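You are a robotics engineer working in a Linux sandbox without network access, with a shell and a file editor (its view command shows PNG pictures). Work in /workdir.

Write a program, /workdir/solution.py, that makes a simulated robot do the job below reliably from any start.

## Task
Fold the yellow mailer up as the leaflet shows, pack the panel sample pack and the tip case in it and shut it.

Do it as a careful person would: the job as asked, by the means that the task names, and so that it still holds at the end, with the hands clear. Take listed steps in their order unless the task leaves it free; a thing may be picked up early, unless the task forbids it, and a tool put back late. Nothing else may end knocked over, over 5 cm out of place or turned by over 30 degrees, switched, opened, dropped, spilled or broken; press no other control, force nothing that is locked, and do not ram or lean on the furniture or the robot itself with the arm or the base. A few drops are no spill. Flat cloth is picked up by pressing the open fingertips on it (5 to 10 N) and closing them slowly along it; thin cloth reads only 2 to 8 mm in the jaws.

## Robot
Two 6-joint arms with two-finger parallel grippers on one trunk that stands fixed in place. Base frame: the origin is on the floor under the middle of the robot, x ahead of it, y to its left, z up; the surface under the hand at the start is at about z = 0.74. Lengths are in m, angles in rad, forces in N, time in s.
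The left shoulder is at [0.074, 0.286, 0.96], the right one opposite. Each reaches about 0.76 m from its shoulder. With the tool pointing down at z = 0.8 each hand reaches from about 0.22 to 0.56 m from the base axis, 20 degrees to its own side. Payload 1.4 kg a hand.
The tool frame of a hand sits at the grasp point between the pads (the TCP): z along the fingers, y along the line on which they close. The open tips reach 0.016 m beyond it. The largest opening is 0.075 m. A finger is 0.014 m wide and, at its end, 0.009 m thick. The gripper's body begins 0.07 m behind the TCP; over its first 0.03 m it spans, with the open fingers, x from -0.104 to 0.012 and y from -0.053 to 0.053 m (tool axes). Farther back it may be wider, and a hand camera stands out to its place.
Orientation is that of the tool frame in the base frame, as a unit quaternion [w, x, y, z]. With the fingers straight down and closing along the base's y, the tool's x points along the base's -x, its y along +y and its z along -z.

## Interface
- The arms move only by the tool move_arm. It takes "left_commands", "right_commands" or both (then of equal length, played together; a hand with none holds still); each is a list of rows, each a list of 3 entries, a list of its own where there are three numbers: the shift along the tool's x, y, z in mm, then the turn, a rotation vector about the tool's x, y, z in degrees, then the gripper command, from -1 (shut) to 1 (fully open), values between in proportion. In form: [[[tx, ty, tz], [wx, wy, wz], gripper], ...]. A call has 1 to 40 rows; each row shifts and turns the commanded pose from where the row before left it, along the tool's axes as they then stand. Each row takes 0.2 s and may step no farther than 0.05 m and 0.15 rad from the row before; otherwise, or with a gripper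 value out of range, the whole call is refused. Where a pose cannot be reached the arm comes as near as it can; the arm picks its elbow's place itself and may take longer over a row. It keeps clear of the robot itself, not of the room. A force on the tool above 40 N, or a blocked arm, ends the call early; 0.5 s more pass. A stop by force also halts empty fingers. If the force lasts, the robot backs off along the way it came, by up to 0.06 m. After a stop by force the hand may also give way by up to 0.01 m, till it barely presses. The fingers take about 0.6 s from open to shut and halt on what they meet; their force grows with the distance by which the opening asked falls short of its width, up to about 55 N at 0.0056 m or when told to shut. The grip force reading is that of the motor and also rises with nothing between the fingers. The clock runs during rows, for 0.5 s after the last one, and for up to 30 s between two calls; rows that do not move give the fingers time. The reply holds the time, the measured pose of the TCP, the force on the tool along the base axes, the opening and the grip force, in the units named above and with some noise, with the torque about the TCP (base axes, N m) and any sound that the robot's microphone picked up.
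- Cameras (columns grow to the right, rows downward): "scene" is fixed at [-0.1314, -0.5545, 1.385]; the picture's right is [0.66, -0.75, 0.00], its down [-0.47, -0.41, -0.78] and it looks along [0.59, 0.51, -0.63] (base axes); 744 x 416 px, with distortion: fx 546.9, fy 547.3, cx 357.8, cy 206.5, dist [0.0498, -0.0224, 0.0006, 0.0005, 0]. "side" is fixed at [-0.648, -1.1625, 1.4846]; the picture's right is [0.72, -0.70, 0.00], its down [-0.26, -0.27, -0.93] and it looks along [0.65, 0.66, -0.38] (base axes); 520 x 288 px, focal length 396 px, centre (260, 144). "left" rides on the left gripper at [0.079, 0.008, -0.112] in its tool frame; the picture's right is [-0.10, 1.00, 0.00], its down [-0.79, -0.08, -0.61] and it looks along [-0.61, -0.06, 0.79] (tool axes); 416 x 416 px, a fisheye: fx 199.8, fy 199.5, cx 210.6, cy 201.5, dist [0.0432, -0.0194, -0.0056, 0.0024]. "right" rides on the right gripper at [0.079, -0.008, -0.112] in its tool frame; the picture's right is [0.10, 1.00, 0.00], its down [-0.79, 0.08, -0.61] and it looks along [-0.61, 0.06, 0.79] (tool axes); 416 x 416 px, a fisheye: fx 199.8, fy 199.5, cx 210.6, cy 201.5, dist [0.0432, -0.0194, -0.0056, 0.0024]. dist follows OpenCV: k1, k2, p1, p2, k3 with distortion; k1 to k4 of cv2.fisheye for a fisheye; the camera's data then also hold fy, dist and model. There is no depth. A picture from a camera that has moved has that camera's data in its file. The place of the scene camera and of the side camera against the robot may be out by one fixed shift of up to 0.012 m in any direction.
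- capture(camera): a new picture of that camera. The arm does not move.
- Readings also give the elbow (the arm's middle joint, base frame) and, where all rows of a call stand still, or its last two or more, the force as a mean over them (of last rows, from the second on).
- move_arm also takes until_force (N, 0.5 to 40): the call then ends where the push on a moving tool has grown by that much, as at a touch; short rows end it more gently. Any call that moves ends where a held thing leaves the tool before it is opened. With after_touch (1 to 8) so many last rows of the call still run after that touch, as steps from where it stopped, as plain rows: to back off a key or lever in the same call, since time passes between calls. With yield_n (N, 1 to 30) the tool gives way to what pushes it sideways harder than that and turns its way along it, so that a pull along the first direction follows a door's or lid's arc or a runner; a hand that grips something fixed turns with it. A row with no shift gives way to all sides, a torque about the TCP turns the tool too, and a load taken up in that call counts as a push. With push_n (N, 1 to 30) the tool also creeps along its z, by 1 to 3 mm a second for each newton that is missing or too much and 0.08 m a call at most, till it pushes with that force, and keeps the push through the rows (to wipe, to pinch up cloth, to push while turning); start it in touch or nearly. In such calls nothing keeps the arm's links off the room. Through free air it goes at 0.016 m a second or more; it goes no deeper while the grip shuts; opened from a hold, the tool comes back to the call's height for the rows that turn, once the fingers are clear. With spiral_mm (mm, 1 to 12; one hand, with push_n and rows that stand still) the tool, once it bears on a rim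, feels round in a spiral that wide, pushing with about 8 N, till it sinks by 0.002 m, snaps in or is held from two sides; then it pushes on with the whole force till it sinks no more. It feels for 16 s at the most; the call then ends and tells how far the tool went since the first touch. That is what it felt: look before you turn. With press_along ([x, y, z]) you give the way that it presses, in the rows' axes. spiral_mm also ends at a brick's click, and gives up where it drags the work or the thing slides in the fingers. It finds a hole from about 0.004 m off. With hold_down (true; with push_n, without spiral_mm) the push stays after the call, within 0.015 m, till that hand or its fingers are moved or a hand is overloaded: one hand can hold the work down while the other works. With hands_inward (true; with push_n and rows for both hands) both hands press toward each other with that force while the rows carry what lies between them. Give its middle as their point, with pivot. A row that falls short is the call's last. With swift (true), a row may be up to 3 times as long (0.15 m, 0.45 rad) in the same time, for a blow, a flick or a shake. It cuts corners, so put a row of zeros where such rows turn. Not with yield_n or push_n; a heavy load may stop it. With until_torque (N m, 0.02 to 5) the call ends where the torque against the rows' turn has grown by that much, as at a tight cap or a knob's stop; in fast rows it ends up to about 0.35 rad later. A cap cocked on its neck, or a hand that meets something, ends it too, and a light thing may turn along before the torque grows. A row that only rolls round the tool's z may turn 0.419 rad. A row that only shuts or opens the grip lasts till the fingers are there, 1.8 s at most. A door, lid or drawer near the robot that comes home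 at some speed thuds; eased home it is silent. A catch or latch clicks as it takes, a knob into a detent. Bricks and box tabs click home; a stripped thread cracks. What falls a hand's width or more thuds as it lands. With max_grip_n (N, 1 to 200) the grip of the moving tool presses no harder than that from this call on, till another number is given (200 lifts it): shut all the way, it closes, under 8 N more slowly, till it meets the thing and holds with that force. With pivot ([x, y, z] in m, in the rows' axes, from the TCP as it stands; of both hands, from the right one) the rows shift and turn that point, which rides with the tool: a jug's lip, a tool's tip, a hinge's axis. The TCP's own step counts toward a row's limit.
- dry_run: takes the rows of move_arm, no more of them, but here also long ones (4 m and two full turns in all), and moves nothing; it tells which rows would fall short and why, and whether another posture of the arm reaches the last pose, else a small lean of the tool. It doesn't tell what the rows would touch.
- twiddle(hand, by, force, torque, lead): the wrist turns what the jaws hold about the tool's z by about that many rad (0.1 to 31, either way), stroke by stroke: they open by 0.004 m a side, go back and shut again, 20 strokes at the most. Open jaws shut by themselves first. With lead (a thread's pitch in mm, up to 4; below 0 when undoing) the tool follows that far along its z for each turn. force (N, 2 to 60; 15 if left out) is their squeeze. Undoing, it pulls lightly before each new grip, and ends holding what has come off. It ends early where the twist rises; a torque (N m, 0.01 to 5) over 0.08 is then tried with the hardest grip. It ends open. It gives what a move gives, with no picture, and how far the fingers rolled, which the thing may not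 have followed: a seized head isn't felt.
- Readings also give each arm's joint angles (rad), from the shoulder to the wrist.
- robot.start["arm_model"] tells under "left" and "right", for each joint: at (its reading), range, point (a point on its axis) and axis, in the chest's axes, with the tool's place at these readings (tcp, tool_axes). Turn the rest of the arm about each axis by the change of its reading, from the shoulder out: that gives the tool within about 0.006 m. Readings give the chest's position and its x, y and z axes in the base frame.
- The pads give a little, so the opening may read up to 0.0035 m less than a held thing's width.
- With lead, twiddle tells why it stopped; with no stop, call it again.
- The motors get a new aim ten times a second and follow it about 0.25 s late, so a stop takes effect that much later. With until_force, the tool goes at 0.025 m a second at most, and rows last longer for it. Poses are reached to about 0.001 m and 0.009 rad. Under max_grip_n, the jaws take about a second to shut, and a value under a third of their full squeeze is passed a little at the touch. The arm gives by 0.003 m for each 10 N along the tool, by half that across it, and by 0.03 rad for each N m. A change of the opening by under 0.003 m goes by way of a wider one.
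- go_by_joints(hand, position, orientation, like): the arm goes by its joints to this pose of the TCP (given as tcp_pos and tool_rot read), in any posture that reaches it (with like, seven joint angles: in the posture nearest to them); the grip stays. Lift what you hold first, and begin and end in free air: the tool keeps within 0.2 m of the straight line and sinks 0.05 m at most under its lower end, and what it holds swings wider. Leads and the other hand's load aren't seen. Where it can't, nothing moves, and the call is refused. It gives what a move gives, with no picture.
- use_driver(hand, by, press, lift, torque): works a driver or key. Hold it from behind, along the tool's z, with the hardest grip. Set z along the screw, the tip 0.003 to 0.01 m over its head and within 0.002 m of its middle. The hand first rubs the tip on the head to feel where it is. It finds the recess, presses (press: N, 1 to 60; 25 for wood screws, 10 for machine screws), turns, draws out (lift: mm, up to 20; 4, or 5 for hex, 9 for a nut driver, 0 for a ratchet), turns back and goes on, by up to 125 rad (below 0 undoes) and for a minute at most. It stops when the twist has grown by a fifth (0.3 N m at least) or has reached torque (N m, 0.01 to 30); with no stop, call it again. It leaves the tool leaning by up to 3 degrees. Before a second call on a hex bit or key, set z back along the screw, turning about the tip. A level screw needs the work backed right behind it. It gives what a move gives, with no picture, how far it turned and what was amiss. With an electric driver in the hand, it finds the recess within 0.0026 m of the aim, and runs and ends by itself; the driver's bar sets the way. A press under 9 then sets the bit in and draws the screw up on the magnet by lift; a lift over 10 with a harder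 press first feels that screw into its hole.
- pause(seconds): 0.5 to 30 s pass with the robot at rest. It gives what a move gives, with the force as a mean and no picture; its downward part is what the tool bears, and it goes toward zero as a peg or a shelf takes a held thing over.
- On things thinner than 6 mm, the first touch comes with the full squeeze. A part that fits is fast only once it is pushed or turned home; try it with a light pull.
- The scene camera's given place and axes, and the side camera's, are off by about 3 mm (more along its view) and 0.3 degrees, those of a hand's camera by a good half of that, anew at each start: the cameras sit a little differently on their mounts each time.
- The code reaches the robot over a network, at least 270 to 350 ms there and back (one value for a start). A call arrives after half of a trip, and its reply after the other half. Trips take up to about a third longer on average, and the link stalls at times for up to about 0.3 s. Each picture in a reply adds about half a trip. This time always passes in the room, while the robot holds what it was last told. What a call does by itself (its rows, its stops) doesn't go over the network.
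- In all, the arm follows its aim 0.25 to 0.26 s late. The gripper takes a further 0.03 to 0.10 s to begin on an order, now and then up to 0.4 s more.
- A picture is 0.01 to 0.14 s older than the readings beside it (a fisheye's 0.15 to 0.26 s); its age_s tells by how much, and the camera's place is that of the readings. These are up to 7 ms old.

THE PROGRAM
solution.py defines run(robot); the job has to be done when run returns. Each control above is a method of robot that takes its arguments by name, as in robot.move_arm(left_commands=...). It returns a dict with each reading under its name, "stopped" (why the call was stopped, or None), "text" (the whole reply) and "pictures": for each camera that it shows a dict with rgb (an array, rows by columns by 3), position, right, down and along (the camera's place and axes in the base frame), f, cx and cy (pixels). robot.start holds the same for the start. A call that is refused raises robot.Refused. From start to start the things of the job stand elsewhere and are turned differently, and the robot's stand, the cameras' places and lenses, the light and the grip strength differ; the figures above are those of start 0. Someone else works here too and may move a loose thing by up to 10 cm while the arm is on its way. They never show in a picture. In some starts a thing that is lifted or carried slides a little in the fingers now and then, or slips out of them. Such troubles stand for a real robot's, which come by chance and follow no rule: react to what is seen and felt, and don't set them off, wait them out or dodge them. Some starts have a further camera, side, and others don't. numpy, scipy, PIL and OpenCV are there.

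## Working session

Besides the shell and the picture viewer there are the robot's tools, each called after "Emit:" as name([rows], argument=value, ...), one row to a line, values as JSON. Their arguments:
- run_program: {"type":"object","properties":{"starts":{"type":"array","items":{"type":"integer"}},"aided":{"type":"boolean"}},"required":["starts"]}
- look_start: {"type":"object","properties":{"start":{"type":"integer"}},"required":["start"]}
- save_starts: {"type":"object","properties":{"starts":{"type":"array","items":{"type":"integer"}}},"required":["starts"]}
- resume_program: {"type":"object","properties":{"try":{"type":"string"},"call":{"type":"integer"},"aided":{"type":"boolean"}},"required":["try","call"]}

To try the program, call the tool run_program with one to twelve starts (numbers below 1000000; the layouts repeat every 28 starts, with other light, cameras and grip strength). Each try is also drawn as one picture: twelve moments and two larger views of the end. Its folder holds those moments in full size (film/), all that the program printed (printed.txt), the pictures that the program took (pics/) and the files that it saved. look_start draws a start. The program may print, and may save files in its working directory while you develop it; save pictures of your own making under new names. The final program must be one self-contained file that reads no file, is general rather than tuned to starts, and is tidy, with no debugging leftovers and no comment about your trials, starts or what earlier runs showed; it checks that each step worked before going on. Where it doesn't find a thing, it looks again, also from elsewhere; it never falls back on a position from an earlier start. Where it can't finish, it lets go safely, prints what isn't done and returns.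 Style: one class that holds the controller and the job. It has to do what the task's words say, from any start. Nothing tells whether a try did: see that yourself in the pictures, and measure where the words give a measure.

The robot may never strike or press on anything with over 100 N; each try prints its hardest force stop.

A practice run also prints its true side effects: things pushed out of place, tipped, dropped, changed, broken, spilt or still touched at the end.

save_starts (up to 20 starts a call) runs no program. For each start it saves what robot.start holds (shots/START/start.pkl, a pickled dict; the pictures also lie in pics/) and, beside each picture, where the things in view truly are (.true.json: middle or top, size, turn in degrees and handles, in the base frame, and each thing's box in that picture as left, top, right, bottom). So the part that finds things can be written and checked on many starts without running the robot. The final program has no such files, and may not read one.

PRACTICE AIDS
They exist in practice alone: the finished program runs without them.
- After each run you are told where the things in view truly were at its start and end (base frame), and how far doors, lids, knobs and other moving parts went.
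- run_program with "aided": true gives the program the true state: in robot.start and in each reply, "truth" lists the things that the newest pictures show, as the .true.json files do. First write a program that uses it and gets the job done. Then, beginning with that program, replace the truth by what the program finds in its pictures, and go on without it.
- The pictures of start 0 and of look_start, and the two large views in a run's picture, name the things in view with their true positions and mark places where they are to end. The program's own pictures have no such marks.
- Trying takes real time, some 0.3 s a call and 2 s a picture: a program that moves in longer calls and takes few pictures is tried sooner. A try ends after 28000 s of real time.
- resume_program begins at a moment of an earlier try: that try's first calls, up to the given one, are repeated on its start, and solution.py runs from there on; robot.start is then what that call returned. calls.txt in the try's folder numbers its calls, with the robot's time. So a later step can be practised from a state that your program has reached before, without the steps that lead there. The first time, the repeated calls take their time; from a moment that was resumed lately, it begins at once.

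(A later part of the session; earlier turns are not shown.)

```bash
cd /workdir && cat src/e_plan.py
```

```text
    # ------------------------------------------------------------------ the table and what is on it

    def bare_table(self, shot):
        """Pixels of the even surface that surrounds the flat blank."""
        shade = np.log(cv2.GaussianBlur(shot["rgb"], (0, 0), 1.0) + 8)
        ring = (self.edge_point + 20 * self.edge_normal)[self.edge_cut]
        seeds = self.project(shot, apply(self.view(shot, self.state), ring[self.panel_at(ring) < 0]))
        seeds = seeds[~self.lookup(shot["hidden"] | shot["card"], seeds)]
        if len(seeds) < 30:
            return np.zeros(shot["card"].shape, bool)
        self.table_colour.setdefault(shot["side"], np.median(self.lookup(shot["rgb"], seeds), 0))
        shade -= np.median(self.lookup(shade, seeds), 0)
        bright = shade.mean(2)
        slope = np.hypot(cv2.Sobel(bright, -1, 1, 0), cv2.Sobel(bright, -1, 0, 1)) / 8
        even = (np.abs(bright) < .4) & (np.abs(shade - bright[..., None]).max(2) < .05) & (slope < .022) & ~shot["hidden"]
        labels = ndimage.label(ndimage.binary_opening(even, np.ones((3, 3))))[0]
        votes = np.bincount(self.lookup(labels * (np.abs(bright) < .15), seeds), minlength=labels.max() + 1)
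        votes[0] = 0
        return ndimage.binary_dilation(votes[labels] > .12 * votes.max(), iterations=2)

    def cells(self):
        """The points of the table that a map's cells stand for."""
        return lattice(*(np.arange(size) for size in MAP_SIZE), 0)[:, :, 0].swapaxes(0, 1) * MAP_STEP + (*MAP_CORNER, self.state[BOX][2])

    def map_table(self, shots):
        """Find the table's extent, the walls around it and the clutter on it."""
        cells = self.cells()
        bare, looks = np.zeros((2, *cells.shape[:2]))
        for shot in shots:
            camera = self.camera(shot)
            steep = camera[2, 3] - cells[..., 2] > .42 * np.linalg.norm(cells - camera[:3, 3], axis=-1)
            pixels = self.project(shot, apply(inverse(camera), cells))
            bare += self.lookup(self.bare_table(shot), pixels) & steep
            looks += ~self.lookup(shot["hidden"], pixels) & steep
        free = bare > .3 * looks
        blank = self.panel_at(apply(inverse(self.box()), cells)) >= 0
        own = ndimage.binary_dilation(blank, iterations=3) | (self.item_room(cells) < 22)
        labels = ndimage.label(ndimage.binary_opening(free | own, iterations=2))[0]
        free &= labels == np.bincount(labels[own]).argmax()
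        hull = cv2.convexHull(cv2.findNonZero((ndimage.binary_opening(free, iterations=2) | blank).astype("u1")))
        table = cv2.fillConvexPoly(np.zeros(free.shape, "u1"), hull, 1) > 0
        corners = cv2.approxPolyDP(hull, 3, True)[:, 0] * MAP_STEP + MAP_CORNER
        self.walls = []
        for a, b in zip(corners, np.roll(corners, -1, 0)):
            normal = np.array([b[1] - a[1], a[0] - b[0]]) / np.linalg.norm(b - a)
            normal *= np.sign(normal @ (a - corners.mean(0)))
            if np.linalg.norm(b - a) > 150 and all(normal @ (a - arm["points"][0, :2]) > 60 for arm in self.arms.values()):
                self.walls.append((normal, normal @ a + WALL_GAP * (normal[1] > .5)))
        signed = lambda mask: (ndimage.distance_transform_edt(mask) - ndimage.distance_transform_edt(~mask)) * MAP_STEP
        shaded = (cells[..., 0] < BEAM + 63) & (np.abs(cells[..., 1]) < 460)
        blocked = ndimage.binary_opening(ndimage.binary_erosion(table, iterations=3) & ~free & ~own & ~shaded, np.ones((2, 2)))
        self.support, self.clutter = signed(table), signed(~self.unbitten(blocked, own))

    @staticmethod
    def unbitten(blocked, own):
        """Large things have straight edges also where the blank lies against or under them."""
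        labels, count = ndimage.label(blocked)
        for thing in (labels == label for label in range(1, count + 1)):
            if thing.sum() > 500:
                hull = cv2.fillConvexPoly(np.zeros(thing.shape, "u1"), cv2.convexHull(cv2.findNonZero(thing.astype("u1"))), 1)
                blocked = blocked | (hull > 0) & own & ndimage.binary_dilation(thing, iterations=14)
        return blocked

    def mapped(self, layer, points):
        return self.lookup(layer, (points[..., :2] - MAP_CORNER) / MAP_STEP)

    @staticmethod
    def least(layer, places, points):
        """The least value of a map under points that ride with a thing, for each of its places (x, y, z, yaw)."""
        shifts, turns = (places[:, :2] - MAP_CORNER) @ (1, 1j), np.exp(1j * np.radians(places[:, 3]))
        spots = np.outer(turns.astype("c8"), (points[:, :2] @ (1, 1j) / MAP_STEP).astype("c8"))
        spots += shifts[:, None] / MAP_STEP
        spots = spots.view("f4").reshape(*spots.shape, 2)
        return cv2.remap(layer.astype("f4"), spots, None, cv2.INTER_LINEAR, borderMode=cv2.BORDER_REPLICATE).min(1)

    def room(self, points):
        """Free space round points: to the walls, and to clutter, which is taken to be the higher the larger it is."""
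        gap = self.mapped(self.clutter, points)
        gap = np.maximum(gap, points[..., 2] - self.state[BOX][2] - 50 + 2 * np.minimum(gap, 0))
        for normal, offset in self.walls:
            gap = np.minimum(gap, offset - points[..., 0] * normal[0] - points[..., 1] * normal[1])
        return gap

    def beam_room(self, places, points=((-112, -54), (112, -54))):
        """How far points of the box, by default the ends of its upright front wall, stay from the robot's beam."""
        return self.least(self.cells()[..., 0] - BEAM, places, np.array(points))

    def item_room(self, points, skip=None):
        gap = np.full(points.shape[:-1], 300.0)
        for name, pose in self.items.items():
            if name != skip and name not in self.packed:
                beyond = np.abs(apply(inverse(pose), points)) - np.array(self.sizes[name]) * (.5, .5, 1)
                gap = np.minimum(gap, np.linalg.norm(np.maximum(beyond, 0), axis=-1) + np.minimum(beyond[..., :2].max(-1), 0))
        return gap

    def margins(self, side, poses):
        """How far (about mm) each pose is from the arm's limits and the robot's own body, and how far from the room."""
        angles, elbow, wrist = self.linkage(side, poses)
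        joints, (low, high) = self.postures(side, poses, angles), self.arms[side]["range"].T
        own = np.array(2 * np.degrees(np.minimum(np.minimum(joints - low, high - joints).min(-1) - .05, (angles[..., 2] - .3) / 2)))
        near, parts, room = own > -14 - 1e3 * (own.size < 100), self.hand_parts(side, 50), own.copy()
        points = np.vstack([parts[1][4:], parts[3][4:]] + [(part + part[np.arange(8) ^ 4])[:4] / 2 for part in parts[4:]] + parts[4:])
        points, elbow, wrist, foot = apply(poses[near], points), elbow[near], wrist[near], self.arms[side]["points"][0]
        x, y, z = np.moveaxis(points, -1, 0)
        beam = np.maximum.reduce([x - 175, np.abs(y) - 470, z - 857])
        body = np.minimum(beam, np.maximum(np.sqrt((x - foot[0]) ** 2 + (y - foot[1]) ** 2) - 70, z - 1080)).min(-1)
        mast = np.linalg.norm(np.linspace(elbow[:, :2], wrist[:, :2], 7), axis=-1).min(0) - 130
        own[near] = np.minimum.reduce([own[near], body, mast, 3 * (z.min(-1) - self.state[BOX][2] - 8)])
        room[near] = np.minimum(self.room(points).min(-1) - 12, np.minimum(self.room(wrist), self.room(elbow)) - 70)
        return own, room

    def ease(self, side, poses):
        """The smaller of the margins of each pose."""
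        if poses.size > 16 * 2000:
            parts = np.array_split(poses.reshape(-1, 4, 4), poses.size // 16 // 2000 + 1)
            return np.concatenate([self.ease(side, part) for part in parts]).reshape(poses.shape[:-2])
        return np.minimum(*self.margins(side, poses))[()]

    def footprint(self, every=4):
        frames = self.panel_frames(self.state)
        return np.vstack([self.folded(frames, self.edge_owner[::every], self.edge_point[::every]),
                          self.folded(frames, self.face_owner[::every], self.face_point[::every])])

    def hand_room(self, side, poses, opening, *skip):
        """Least distance from a hand at each of the poses to the card, the items and the other hand."""
        parts, other = self.hand_parts(-side, self.opening[-side]), self.true_pose(-side)
        cloud = [apply(other, np.vstack(parts + [part.mean(0) for part in parts])), apply(self.box(), self.footprint(1))]
        if "mailer" in skip:
            cloud, other = [cloud[0] + 1e3], self.perch(-side)
        block = lattice(np.linspace(-.5, .5, 7), (-.5, 0, .5), (.3, 1)).reshape(-1, 3)
        held = self.holding.get(side, (None,))[0]
        cloud += [apply(pose, block * self.sizes[name]) for name, pose in self.items.items() if name not in (*skip, held)]
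        x, y, z = np.moveaxis((np.vstack(cloud) - poses[..., None, :3, 3]) @ poses[..., :3, :3], -1, 0)
        up = np.clip((TIP - z) / 84, 0, 1)
        gaps = [np.maximum.reduce([low - x, x - high, np.abs(y) - half, back - z, z - ahead]) for low, high, half, back, ahead in (
            (-7 - 78 * up, 7 + 5 * up, opening / 2 + 9 + 14 * up, -68, TIP), (-104, 12, 53, -100, -68),
            (-76, -12, 32, -290, -100), (-20, 96, 22, -138, -105), *[(-56, 56, 24, -15, 35)] * (held in ITEMS))]
        return np.minimum(np.minimum.reduce(gaps).min(-1), self.arm_room(side, poses, other))

    def arm_room(self, side, poses, others):
        """Least distance between the arms, taken as rows of balls, with one hand at each of the poses and the other at others."""
        def balls(side, poses):
            _, elbow, wrist = self.linkage(side, poses)
            knuckle = wrist - 60 * poses[..., :3, 2]
            hand = apply(poses, [(-44, 0, -175), (-44, 0, -125), (70, 0, -120), *lattice((-82, -10), (-31, 31), -88).reshape(-1, 3)])
            upper = np.linspace(self.arms[side]["points"][1], elbow, 4, endpoint=False, axis=-2)
            return np.concatenate([upper, np.linspace(elbow, knuckle, 6, axis=-2), wrist[..., None, :], hand], -2)

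        radii = np.array([48] * 11 + [42, 42, 30] + [29] * 4)
        return (np.linalg.norm(balls(side, poses)[..., None, :] - balls(-side, others)[..., None, :, :], axis=-1) - radii - radii[:, None]).min((-1, -2))

    @staticmethod
    def step_poses(step, side):
        return [(side * hand, tool((side * x, y, z), 90 + side * (facing - 90), (side * lean[0], lean[1])))
                for hand, (x, y, z), facing, lean in STEPS[step]]

    def step_points(self, step, side, every=4):
        """Points of the box frame that the card and the fingertips need in a step."""
        tips = [apply(pose, (0, 0, TIP)) for _, pose in self.step_poses(step, side)]
        return np.vstack([self.footprint(every)] + tips + [lattice((-214, 214), (110, 165), 20).reshape(-1, 3)] * (step == "book"))

    def fitness(self, step, side, places, load=None):
        """How much room a step has with the box at each of the places (x, y, z, yaw), and what that costs.

        A load is the name of an item to be packed and the grip by which it is taken.
        """
        boxes, cells, points = planar(*places.T), self.cells(), self.step_points(step, side)
        floor = lattice((-75, 75), (-40, 85 if step == "book" else 45), 0).reshape(-1, 3)
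        room = np.minimum.reduce([self.least(self.room(cells), places, points) - 6, self.least(self.support, places, floor) + 8,
                                  self.beam_room(places, points) + 12])
        if load:
            pose = self.items[load[0]] @ load[1]
            arm = np.vstack([apply(pose, np.vstack(self.hand_parts(side, 60))), np.linspace(*self.linkage(side, pose)[1:], 12)])
            room = np.minimum.reduce([room, self.least(self.distances(arm), places, points).clip(0, 90) / 2 - 20,
                                      self.berths(side, *load, boxes)[1].max(0)])
        if step in ("pack", "tuck"):
            room = np.minimum(room, np.max([self.grip_room(hand, ("wall", hand, 1), boxes) for hand in HAND], 0) - 12)
        if step == "ears":
            room = np.minimum(room, self.grip_room(-side, ("upright front", -side, 1), boxes) + 10)
        for hand, pose in self.step_poses(step, side):
            hopeful = room > (-40 if len(places) > 1 else -1e3)
            room[hopeful] = np.minimum(room[hopeful], self.ease(hand, boxes[hopeful] @ pose) - min(6 * self.tried["short"], 12))
            room[~hopeful] -= 15
        crowding = np.clip(20 - self.least(self.item_room(cells), places, points), 0, 22)
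        setbacks = sum(np.hypot(np.linalg.norm(places[:, :2] - place[:2], axis=1), 2 * wrap(places[:, 3] - place[3])) < 25
                       for place in self.setbacks[1:])
        askew = np.maximum(np.abs(wrap(places[:, 3] + 90)) - 20, 0) * (step == "ears")
        return room, 3 * np.maximum(22 - room, 0) + 25 * np.maximum(6 - room, 0) + 3 * crowding + 45 * setbacks + 4 * askew

    def better_side(self, step):
        """The hand that has more room for a step, with the box at its best place."""
        places = lattice(np.arange(260, 440, 15), np.arange(-260, 200, 20), self.state[BOX][2], np.arange(-150, -25, 10)).reshape(-1, 4)
        return max(HAND, key=lambda side: min(self.fitness(step, side, places)[0].max(), 15) + side)

    def route(self, side, grip, judge):
        """The cheapest way to slide the box by a grip to a place for which `judge` gives a low cost: its cost and its places."""
        def tolls(places):
            ease = self.ease(side, planar(*places.T) @ hold)
            toll = 2 + np.maximum(8 - ease, 0) - self.least(-hazard, places, points)
            for clearance in (partial(self.least, room, points=points), partial(self.beam_room, points=tall)):
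                toll += 30 * np.maximum(min(clearance(start[None])[0], 3 + 8 * self.tried["blocked"]) - 2 - clearance(places), 0)
            return toll + 1e4 * (ease < lowest)

        def ends(places):
            return judge(places) + 25 * np.maximum(4 - self.ease(side, raised(planar(*places.T) @ hold @ frame(place=(0, 0, -55)), 25)), 0)

        start, hold, cells, points = self.state[BOX], self.grip_poses(*grip)[-1], self.cells(), self.footprint()
        tall = np.vstack([points[points[:, 2] > 48], lattice((-112, 112), -54 * (grip[0] == "front"), 0).reshape(-1, 3) * (grip[0] != "low front")])
        room, lowest = self.room(cells), min(2, self.ease(side, self.box() @ hold) - .1)
        hazard = 1.5 * np.maximum(14 - room, 0) + .3 * np.maximum(12 - self.item_room(cells), 0) + .1 * np.maximum(120 - cells[..., 0], 0)
        axes = [np.arange(start[0] % 15 + 210, 520, 15), np.arange(start[1] % 20 - 440, 240, 20), start[3] % 10 + np.arange(-270, 90, 10)]
        places = lattice(axes[0], axes[1], start[2], axes[2])[:, :, 0]
        node = np.unravel_index(np.linalg.norm(np.concatenate([places[..., :2] - start[:2], wrap(places[..., 3:] - start[3])], -1), axis=-1).argmin(), places.shape[:3])
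        open_ = self.ease(side, planar(*np.moveaxis(places, -1, 0)) @ hold) >= lowest
        open_[node] = True
        toll, end = np.full((2, *open_.shape), np.inf)
        toll[open_], end[open_] = tolls(places[open_]), ends(places[open_])
        total = end
        for _ in range(50):
            total = np.minimum(end, ndimage.minimum_filter(total + toll, 3, mode=("nearest", "nearest", "wrap")))
        way, cost = [], total[node]
        while total[node] < end[node] and len(way) < 50:
            around = (node + lattice(*[(0, -1, 1)] * 3).reshape(-1, 3)) % open_.shape
            around = around[np.abs(around - node)[:, :2].max(1) < 2]
            node = tuple(around[(total + toll)[tuple(around.T)].argmin()])
            way.append(places[node])
        nearby = places[node] + lattice(np.arange(-12, 13, 4), np.arange(-15, 16, 5), 0, np.arange(-6, 7, 3)).reshape(-1, 4)
        gains = end[node] + toll[node] * bool(way) - ends(nearby) - tolls(nearby)
        return (cost - gains.max(), way[:-1] + [nearby[gains.argmax()]]) if gains.max() > 0 else (cost, way)

    # ------------------------------------------------------------------ finding things

    def item_colours(self, shot, name, light):
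        """In more or less light: pixels of an item's case, likeness to its white label (-1 to 1), and a tint that rises by 2 into the case."""
        red, green, blue = (shot["rgb"] / self.table_colour[shot["side"]]).transpose(2, 0, 1)
        reddish = (red > 1.4 * green + .05) & (green - blue < .3 * (red - blue))
        bright = np.maximum(red, green)
        case, tint = (bright < .75 * light ** .7) & ~reddish, -5 * np.log(bright + .05) * (red < 1.4 * blue + .1)
        if name == "tip case":
            case, tint = reddish, 2.0 * reddish
        return case & ~shot["hidden"], np.clip((blue / light - 1.15) / .35, -1, 1) * ~shot["hidden"], tint

    def find_item(self, shot, name, near=None):
        """Score, pose and size of an item that lies on the table (near a pose, if given): by its label, or else by its outline."""
        camera, table, (length, width, height) = self.camera(shot), self.state[BOX][2], ITEMS[name]
        sample = lambda image, poses, points: self.lookup(image, 4 * self.project(shot, apply(poses, points)) + 1.5)
        facing = lambda poses, points, normals: (apply(poses, points) * (normals @ np.swapaxes(poses[:, :3, :3], 1, 2))).sum(-1) < 0
        along = np.linspace(-.8, .8, 7)
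        rim = np.vstack([lattice(along, (-1, 1), 0).reshape(-1, 3), lattice((-1, 1), along[::2], 0).reshape(-1, 3)])
        edges = np.vstack([rim + UP, rim - UP, lattice((-1, 1), (-1, 1), 0).reshape(-1, 3)])

        def by_label(size, places):
            poses, outward = inverse(camera) @ planar(*places.T), np.trunc(rim)
            border, flanks = (rim * (.425, .35, 0) + UP) * size, (rim + UP) * size / 2
            crisp = sum(sample(fine[1], poses, border - gap * outward) - sample(fine[1], poses, border + gap * outward) for gap in (1.5, 3.5))
            masked = sample(fine[2], poses, border) * (near is not None)
            seen = facing(poses, flanks, outward) * (1 - masked)
            return (.2 * (crisp * (1 - masked)).mean(1) / (1 - .65 * masked.mean(1))
                    + .2 * (sample(fine[0], poses, flanks) * seen).sum(1) / np.maximum(seen.sum(1), 1))

        def by_outline(size, places):
            poses, points, outward = inverse(camera) @ planar(*places.T), (edges + UP) * size / 2, np.trunc(edges)
            one = np.eye(3)[np.abs(outward).argmax(1)] * outward
            contour = facing(poses, points, one) ^ facing(poses, points, outward - one)
            within = points - 1.8 * outward
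            steps = sum(np.clip(sample(fine[3], poses, within) - sample(fine[3], poses, points + gap * outward), -2, 2) for gap in (2, 5))
            return .2 * (steps * contour * (sample(fine[0], poses, within) > 0)).sum(1) / contour.sum(1)

        cells = lattice(np.arange(150, 900, 7), np.arange(-600, 600, 7), table).reshape(-1, 3)
        cells = cells[(self.mapped(self.support, cells) > -20) & (camera[2, 3] - table > .35 * np.linalg.norm(cells - camera[:3, 3], axis=1))]
        if near is not None:
            cells = cells[np.linalg.norm(cells - near[:3, 3], axis=1) < 150]
        cells, found = cells[self.mapped(self.clutter, cells) > -30], []
        for score, size, light in ([(by_label, (length, width, height), light) for light in (1, .72, .52)]
                                   + [(by_outline, size, 1) for size in ((length, width, height), (length, height, width))]):
            if any(best > (.62 if score is by_label else .5) for best, _, _, how in found if how is by_label):
                break
            case, white, tint = self.item_colours(shot, name, light)
            fine = [cv2.resize(image.astype("f4"), None, fx=4, fy=4) for image in (2 * case - 1, white, shot["hidden"], tint)]
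            if score is by_label:
                likely = ndimage.binary_dilation(case, iterations=30) & (cv2.blur(white, (3, 3)) > 0) & (cv2.blur(white, (61, 61)) < .6)
                likely |= ndimage.binary_dilation(likely, iterations=10) & shot["hidden"] & (near is not None)
            else:
                likely = ndimage.binary_dilation(ndimage.binary_opening(case, np.ones((3, 3))), iterations=3)
            middles = cells[self.lookup(likely, self.project(shot, apply(inverse(camera), cells + UP * height)))]
            if len(middles):
                places = (np.c_[middles, 0 * middles[:, 0]][:, None] + lattice(0, 0, 0, np.arange(0, 180, 12)).reshape(-1, 4)).reshape(-1, 4)
                place, best = self.refine(partial(score, size), places, np.array([7.0, 7, 0, 12]))
                found.append((best, planar(*place), size, score))
        return max((sight[:3] for sight in found if sight[0] > .5), key=lambda sight: sight[0], default=None)

    @staticmethod
    def viewpoints():
        return [(side, tool((x, y, 985), facing, lean)) for side, x, y, facing, lean in (
            (-1, 310, 70, 130, (-3, 4)), (-1, 335, 10, 205, (-8, 3)), (-1, 390, -70, 165, (-17, 14)),
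            (1, 380, -310, 165, (-5, 1)), (1, 335, -240, 205, (-5, -2)), (1, 310, -180, 130, (-3, 4)))]

    def survey(self):
        """Look over the table from high up, find the blank, and map what is around it."""
        shots = []
        for side, pose in self.viewpoints():
            self.park(-side)
            self.travel(side, pose, 75)
            shots.append(self.snap(side))
        self.forget()
        found = [self.search(shot, 340, 180) for shot in shots]
        order = np.argsort([-score for _, score in found])
        if found[order[0]][1] < .3:
            raise Mishap("the mailer is not in sight")
        self.state = found[order[0]][0]
        for index in order:
            self.fit(shots[index], self.search(shots[index], 75, 10)[0])
        self.map_table(shots)
        return shots, next(shot for shot, (_, score) in zip(shots, found) if score > .7 * found[order[0]][1])

    def note_items(self, shots, least=.5):
        for name in set(ITEMS) - set(self.items) - self.packed:
            places = [None] + [self.box()] * bool(self.locked) + [frame(place=self.last_seen[name]) for name in {name} & set(self.last_seen)]
            found = [sight for sight in (self.find_item(shot, name, near) for shot in shots for near in places) if sight and sight[0] > least]
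            if found:
                _, self.items[name], self.sizes[name] = max(found, key=lambda sight: sight[0])

    def calibrate(self):
        """Look at the blank from many sides and heights, to learn how each arm truly stands."""
        shots = []
        for side in (1, -1):
            self.park(-side)
            for swing, lean, height, aside in ((0, (0, 0), 160, 0), (-80, (0, 0), 110, 0), (80, (0, 0), 110, 0), (70, (0, 25), 80, 40),
                                               (0, (25, 0), 80, 40), (-70, (0, -25), 80, -40), (-90, (35, 0), 70, 0)):
                pose, room = self.vantage(side, height, [swing], lean, aside)
                if room > 10:
                    with contextlib.suppress(Mishap):
                        self.travel(side, pose)
                    shots.append(self.snap(side))
                    self.fit(shots[-1], self.search(shots[-1], 25, 0)[0])
        return shots
```

```bash
cd /workdir && cat src/z_tail.py src/g_pack.py | head -250
```

```text
    # ------------------------------------------------------------------ the job

    def explore(self):
        """Find everything and learn the arms' errors, which counts only if the blank has lain still meanwhile."""
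        shots, first = self.survey()
        shots += self.calibrate()
        side = first["side"]
        self.park(-side)
        self.travel(side, self.corrected(side, first["joints"], first["torques"], self.state))
        if self.apart(*(self.box(self.search(shot, 130, 40)[0]) for shot in (first, self.snap(side)))) > 12:
            raise Mishap("the mailer has moved")
        self.note_items(shots)
        self.map_table(shots)
        self.cov -= self.cov[:, BOX] @ np.linalg.solve(self.cov[BOX, BOX] + .1 * np.eye(4), self.cov[BOX])
        self.explored = True

    def recover(self, look=True):
        """After a mishap, get both hands clear and see how things stand."""
        for side in sorted(HAND, key=lambda side: side in self.holding):
            if side not in self.holding and self.where(side)[2] < 215:
                self.holding[side] = "card" if self.opening[side] < self.width(side) - 1 else "pin", side
            for action in (self.let_go, self.draw_in, self.park):
                with contextlib.suppress(Mishap):
                    action(side)
        if self.explored and look:
            with contextlib.suppress(Mishap):
                self.overlook()

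    def steps(self):
        """The job: what each step is called, whether it is done, and how to do it."""
        bent = lambda name, angle: lambda: self.angle(name) > angle
        yield "finding the mailer", lambda: self.explored, self.explore
        yield "raising the front wall", bent("front", 33), self.raise_front
        yield "freeing the blank", lambda: self.freed or self.depths().max() < 32, self.pull_out
        yield "folding the back wall", bent("back", 52), self.crease_back
        yield "folding the front wall", lambda: self.angle("front") > (66 if self.tried["front crease"] else 78), self.crease_front
        for side in (-1, 1):
            for wall in ("back", "front"):
                yield f"folding the {HAND[side]} {wall} ear", bent(f"{wall} ear{END[side]}", 76), partial(self.fold_ear, side, wall)
        for side in (1, -1):
            yield f"rolling the {HAND[side]} wall", partial(self.locked.__contains__, side), partial(self.roll_side, side)
        for name in ITEMS:
            yield f"packing the {name}", partial(self.packed.__contains__, name), partial(self.pack, name)
        yield "folding the right wing", bent("wing+", 88), partial(self.fold_wing, 1)
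        yield "folding the tuck flap", lambda: self.angle("tuck") > (56 if self.tried["tuck crease"] < 3 else 46), self.fold_tuck
        yield "folding the left wing", bent("wing-", 88), partial(self.fold_wing, -1)
        yield "shutting the lid", lambda: self.lid_slope() < 12, self.shut_lid

    def achieve(self, what, done, action, tries=14):
        """Work at a step till it is seen to be done. Places of the box where it has failed are less liked."""
        self.setbacks, self.tried["short"] = [], 0
        for _ in range(tries):
            if done():
                return True
            try:
                action()
            except Mishap as mishap:
                print(f"While {what}: {mishap}.")
                self.recover()
            except Impasse as impasse:
                print(f"While {what}: {impasse}.")
                return False
            self.setbacks.append(self.state[BOX].copy())
        return done()

    def run(self):
        steps = list(self.steps())
        while steps and self.achieve(*steps[0]):
            steps.pop(0)
        self.recover(look=False)
        print("Not done: " + ", ".join(step[0] for step in steps) if steps else "The mailer is folded, packed and shut.")


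def run(robot):
    MailerJob(robot).run()

    # ------------------------------------------------------------------ the items

    def item_grips(self, name, plain):
        """Poses of a hand that takes an item, in the item's frame, and how awkward they are. Plain ones fit into the box."""
        reach = self.sizes[name][0] / 2 - 14
        ways = (lattice((0, 180), 0, (-6, 2, 10, 18), 0) if plain else
                lattice((0, 180), reach * np.array([0, -.4, .4, 1]), np.arange(-15, 46, 7.5), (-14, -7, 0, 7, 14))).reshape(-1, 4)
        return (np.array([planar(0, 0, 0, flip) @ tool((offset, 0, 7), 0, (lean, across)) for flip, offset, lean, across in ways]),
                np.abs(ways[:, 1:]) @ (.15, .08, .5))

    def berths(self, side, name, grip, box):
        """The two poses at a box in which a hand can let an item go, and the room that each has."""
        tip, tilt = BERTHS[name]
        poses = np.array([frame(turn((np.radians(tilt), 0, 0)), tip) @ planar(0, 0, -7, flip) @ grip for flip in (0, 180)])
        return poses, np.array([np.minimum(*(self.ease(side, box @ pose @ frame(place=(0, 0, -back))) for back in (0, 105))) for pose in poses])

    def best_grip(self, name, plain, *skip, hands=HAND):
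        """The best way to take an item where it lies: room, hand and grip. A plain grip must also reach the box, unless that is skipped."""
        grips, awkward = self.item_grips(name, plain)
        poses, choices = self.items[name] @ grips, []
        for side in hands:
            room = np.minimum.reduce([self.ease(side, poses), self.ease(side, raised(poses @ frame(place=(0, 0, -50)), 20)) + 6,
                                      2 * self.hand_room(side, poses, self.sizes[name][1] + 20, name, *skip) + 2])
            if plain and "mailer" not in skip:
                room = np.minimum(room, self.berths(side, name, grips, self.box())[1].max(0) + 5)
            best = np.argmax(np.minimum(room, 22) - awkward - 20 * (room < 2))
            choices.append((min(room[best], 22) - awkward[best] - 20 * (room[best] < 2), side, room[best], grips[best]))
        _, side, room, grip = max(choices)
        return room, side, grip

    def spot_merit(self, name, poses, busy):
        """How well an item would lie at each pose: out of the way, on the table and easy to take."""
        outline = apply(poses, lattice(np.linspace(-.5, .5, 6), (-.5, .5), 0).reshape(-1, 3) * self.sizes[name])
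        merit = np.minimum.reduce([self.mapped(busy, outline) - 15, self.mapped(self.support, outline) - 5,
                                   self.room(outline) - 8, self.item_room(outline, name) - 22, (outline[..., 0] - BEAM) / 2]).min(-1)
        likely = merit > -60
        reach = [self.ease(side, poses[likely] @ grip) for side in HAND for grip in self.item_grips(name, True)[0]]
        merit[likely] = np.minimum(merit[likely], 2 * np.max(reach, 0) - 16)
        return merit

    def distances(self, points):
        """A map of the distance to the nearest of some points."""
        free = np.ones(MAP_SIZE[::-1], bool)
        cells = np.clip(np.rint((points.reshape(-1, 3)[:, :2] - MAP_CORNER) / MAP_STEP), 0, np.array(MAP_SIZE) - 1).astype(int)
        free[cells[:, 1], cells[:, 0]] = False
        taken = ndimage.binary_closing(~free, iterations=4) | ~free
        return (ndimage.distance_transform_edt(~taken) - ndimage.distance_transform_edt(taken)) * MAP_STEP

    def find_items(self):
        """Look for items whose place is not known: where they were last, all over the table and round the box. Tells whether all are found."""
        views = lambda spots, height: (self.view_of(spot, height) for spot in spots)
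        missing = lambda: set(ITEMS) - set(self.items) - self.packed
        places = chain(views([self.last_seen[name] for name in missing() & set(self.last_seen)], 170), self.viewpoints(),
                       views(apply(self.box(), [(0, 0, 0), (130, 200, 0), (-130, 200, 0), (250, 0, 0), (-250, 0, 0)]), 200))
        shots = []
        while missing():
            side, pose = next(places, (0, None))
            if not side:
                self.note_items(shots)
                return not missing()
            self.park(-side)
            self.let_go(side)
            if min(self.ease(side, pose), self.hand_room(side, pose, 75)) > -8:
                self.travel(side, pose, 75)
                shots.append(self.snap(side))
                self.note_items(shots[-1:], .62)
        return True

    def sight_item(self, side, name):
        """Correct an item's place from a new picture. Gives how far it was off."""
        before = self.items.pop(name)
        self.last_seen[name] = before[:3, 3]
        found = self.find_item(self.snap(side), name, before)
        if not found:
            raise Mishap(f"the {name} is not where it was")
        _, pose, self.sizes[name] = found
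        self.items[name] = pose @ planar(0, 0, 0, 180 * (abs(wrap(heading(pose) - heading(before))) > 90))
        return self.apart(before, self.items[name])

    def pick(self, name, side, grip):
        self.park(-side)
        self.let_go(side)
        self.travel(side, self.relaxed(side, raised(self.items[name] @ grip @ frame(place=(0, 0, -50)), 20)), min(self.sizes[name][1] + 26, 75))
        room = min(self.ease(side, self.items[name] @ grip), 4)
        if self.sight_item(side, name) > 30 or self.ease(side, self.items[name] @ grip) < room - 5:
            raise Mishap(f"the {name} has moved")
        goal = self.items[name] @ grip
        self.move(side, raised(goal, 25))
        self.settle(side, raised(goal, 25), 2)
        self.move(side, goal)
        if self.true_pose(side)[2, 3] > goal[2, 3] + 7.5:
            del self.items[name]
            raise Mishap(f"the hand does not get down to the {name}")
        self.settle(side, goal, 1.5)
        self.stay(side, 7, 0, max_grip_n=30)
        self.holding[side] = name, goal
        self.note("picked", side)
        self.check_hold(side)
        self.move(side, raised(goal, 45))
        self.check_hold(side)

    def check_hold(self, side):
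        if not self.holds(side):
            raise Mishap(f"the {self.holding[side][0]} is not in the {HAND[side]} hand")

    def holds(self, side):
        return -7 < self.width(side) - self.sizes[self.holding[side][0]][1] < 5

    def set_down(self, side, goal, back, spread):
        """Lower the item in hand to a pose, open the jaws by `spread` and draw them back."""
        name = self.holding[side][0]
        self.move(side, goal @ frame(place=(0, 0, -20)), step=12)
        self.settle(side, goal @ frame(place=(0, 0, -20)), 1.5)
        self.move(side, goal, step=6)
        self.note("down", side)
        if self.true_pose(side)[2, 3] > goal[2, 3] + 14:
            raise Mishap(f"the {name} does not go down")
        del self.holding[side]
        self.stay(side, 4, self.sizes[name][1] + spread, max_grip_n=200)
        self.rebase(side)
        self.move(side, self.true_pose(side) @ frame(place=(0, 0, -back)), step=15)

    def stage(self, name, busy):
        """Put an item where it is out of the way and easy to take. Tells whether it was moved."""
        least = max(3 - 4 * self.tried[name], -9)
        if self.best_grip(name, False)[0] < least:
            self.moves[name] += 1
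            self.rake(name)
            return True
        places = lattice(np.arange(200, 620, 15), np.arange(-480, 320, 15), self.state[BOX][2], np.arange(0, 360, 20)).reshape(-1, 4)
        spots, plans = planar(*places[(self.mapped(busy, places) > 20) & (self.mapped(self.support, places) > 15)].T), []
        merits = self.spot_merit(name, spots, busy)
        spots, merits = spots[merits > 0], merits[merits > 0]
        merits = (np.minimum(merits, 20) + np.minimum(self.mapped(busy, spots[:, :3, 3]), 130) / 6
                  - np.linalg.norm(spots[:, :3, 3] - self.items[name][:3, 3], axis=1) / 50)
        for side in HAND:
            room, _, grip = self.best_grip(name, False, hands=[side])
            order = np.argsort(-merits)[:3000 * (room >= least)]
            clear = np.minimum(self.ease(side, spots[order] @ grip), self.ease(side, raised(spots[order] @ grip @ frame(place=(0, 0, -50)), 20)))
            for index in order[clear > 6][:200]:
                down, opening = spots[index] @ grip, self.sizes[name][1] + 16
                over = np.array([down, raised(down, 50), down @ frame(place=(0, 0, -60)), raised(down, 110)])
                if self.hand_room(side, down, opening, name) > 4 and self.hand_room(side, over, opening, *ITEMS).min() > 22:
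                    plans.append((merits[index] + min(room, 10), side, grip, spots[index]))
                    break
        if plans:
            self.note("stage %s %.0f %s" % (name, max(plans)[0], max(plans)[3][:2, 3]))
            _, side, grip, spot = max(plans)
            self.moves[name] += 1
            self.pick(name, side, grip)
            self.travel(side, raised(spot @ grip, 50))
            self.check_hold(side)
            self.items[name] = spot
            self.set_down(side, raised(spot @ grip, 1), 60, 16)
            self.sight_item(side, name)
        return bool(plans)

    def rake(self, name):
        """Push an item that cannot be taken to where it can."""
        size, grips = np.array(self.sizes[name]), self.item_grips(name, True)[0]
        rim = np.vstack([lattice(np.linspace(-.8, .8, 5), (-1, 1), 0).reshape(-1, 3), [(-1, 0, 0), (1, 0, 0)]])
        merit = lambda poses: 4 * np.minimum(np.max([self.ease(side, poses[:, None] @ grips) for side in HAND], (0, 2)), 12)
        try:
            side = self.nudge(self.items[name], rim * size / 2, np.trunc(rim), (0, 0, 0), np.hypot(*size[:2]) / 3.5, merit, size[2], name)
        except Mishap:
            self.tried[name] += 1
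            self.last_seen[name] = self.items.pop(name)[:3, 3]
            raise
        self.sight_item(side, name)

    def inside(self, pose, name):
        """Whether an item at that pose lies on the box's floor, within its walls."""
        corners = apply(inverse(self.box()) @ pose, lattice((-.5, .5), (-.5, .5), 0).reshape(-1, 3) * self.sizes[name])
```

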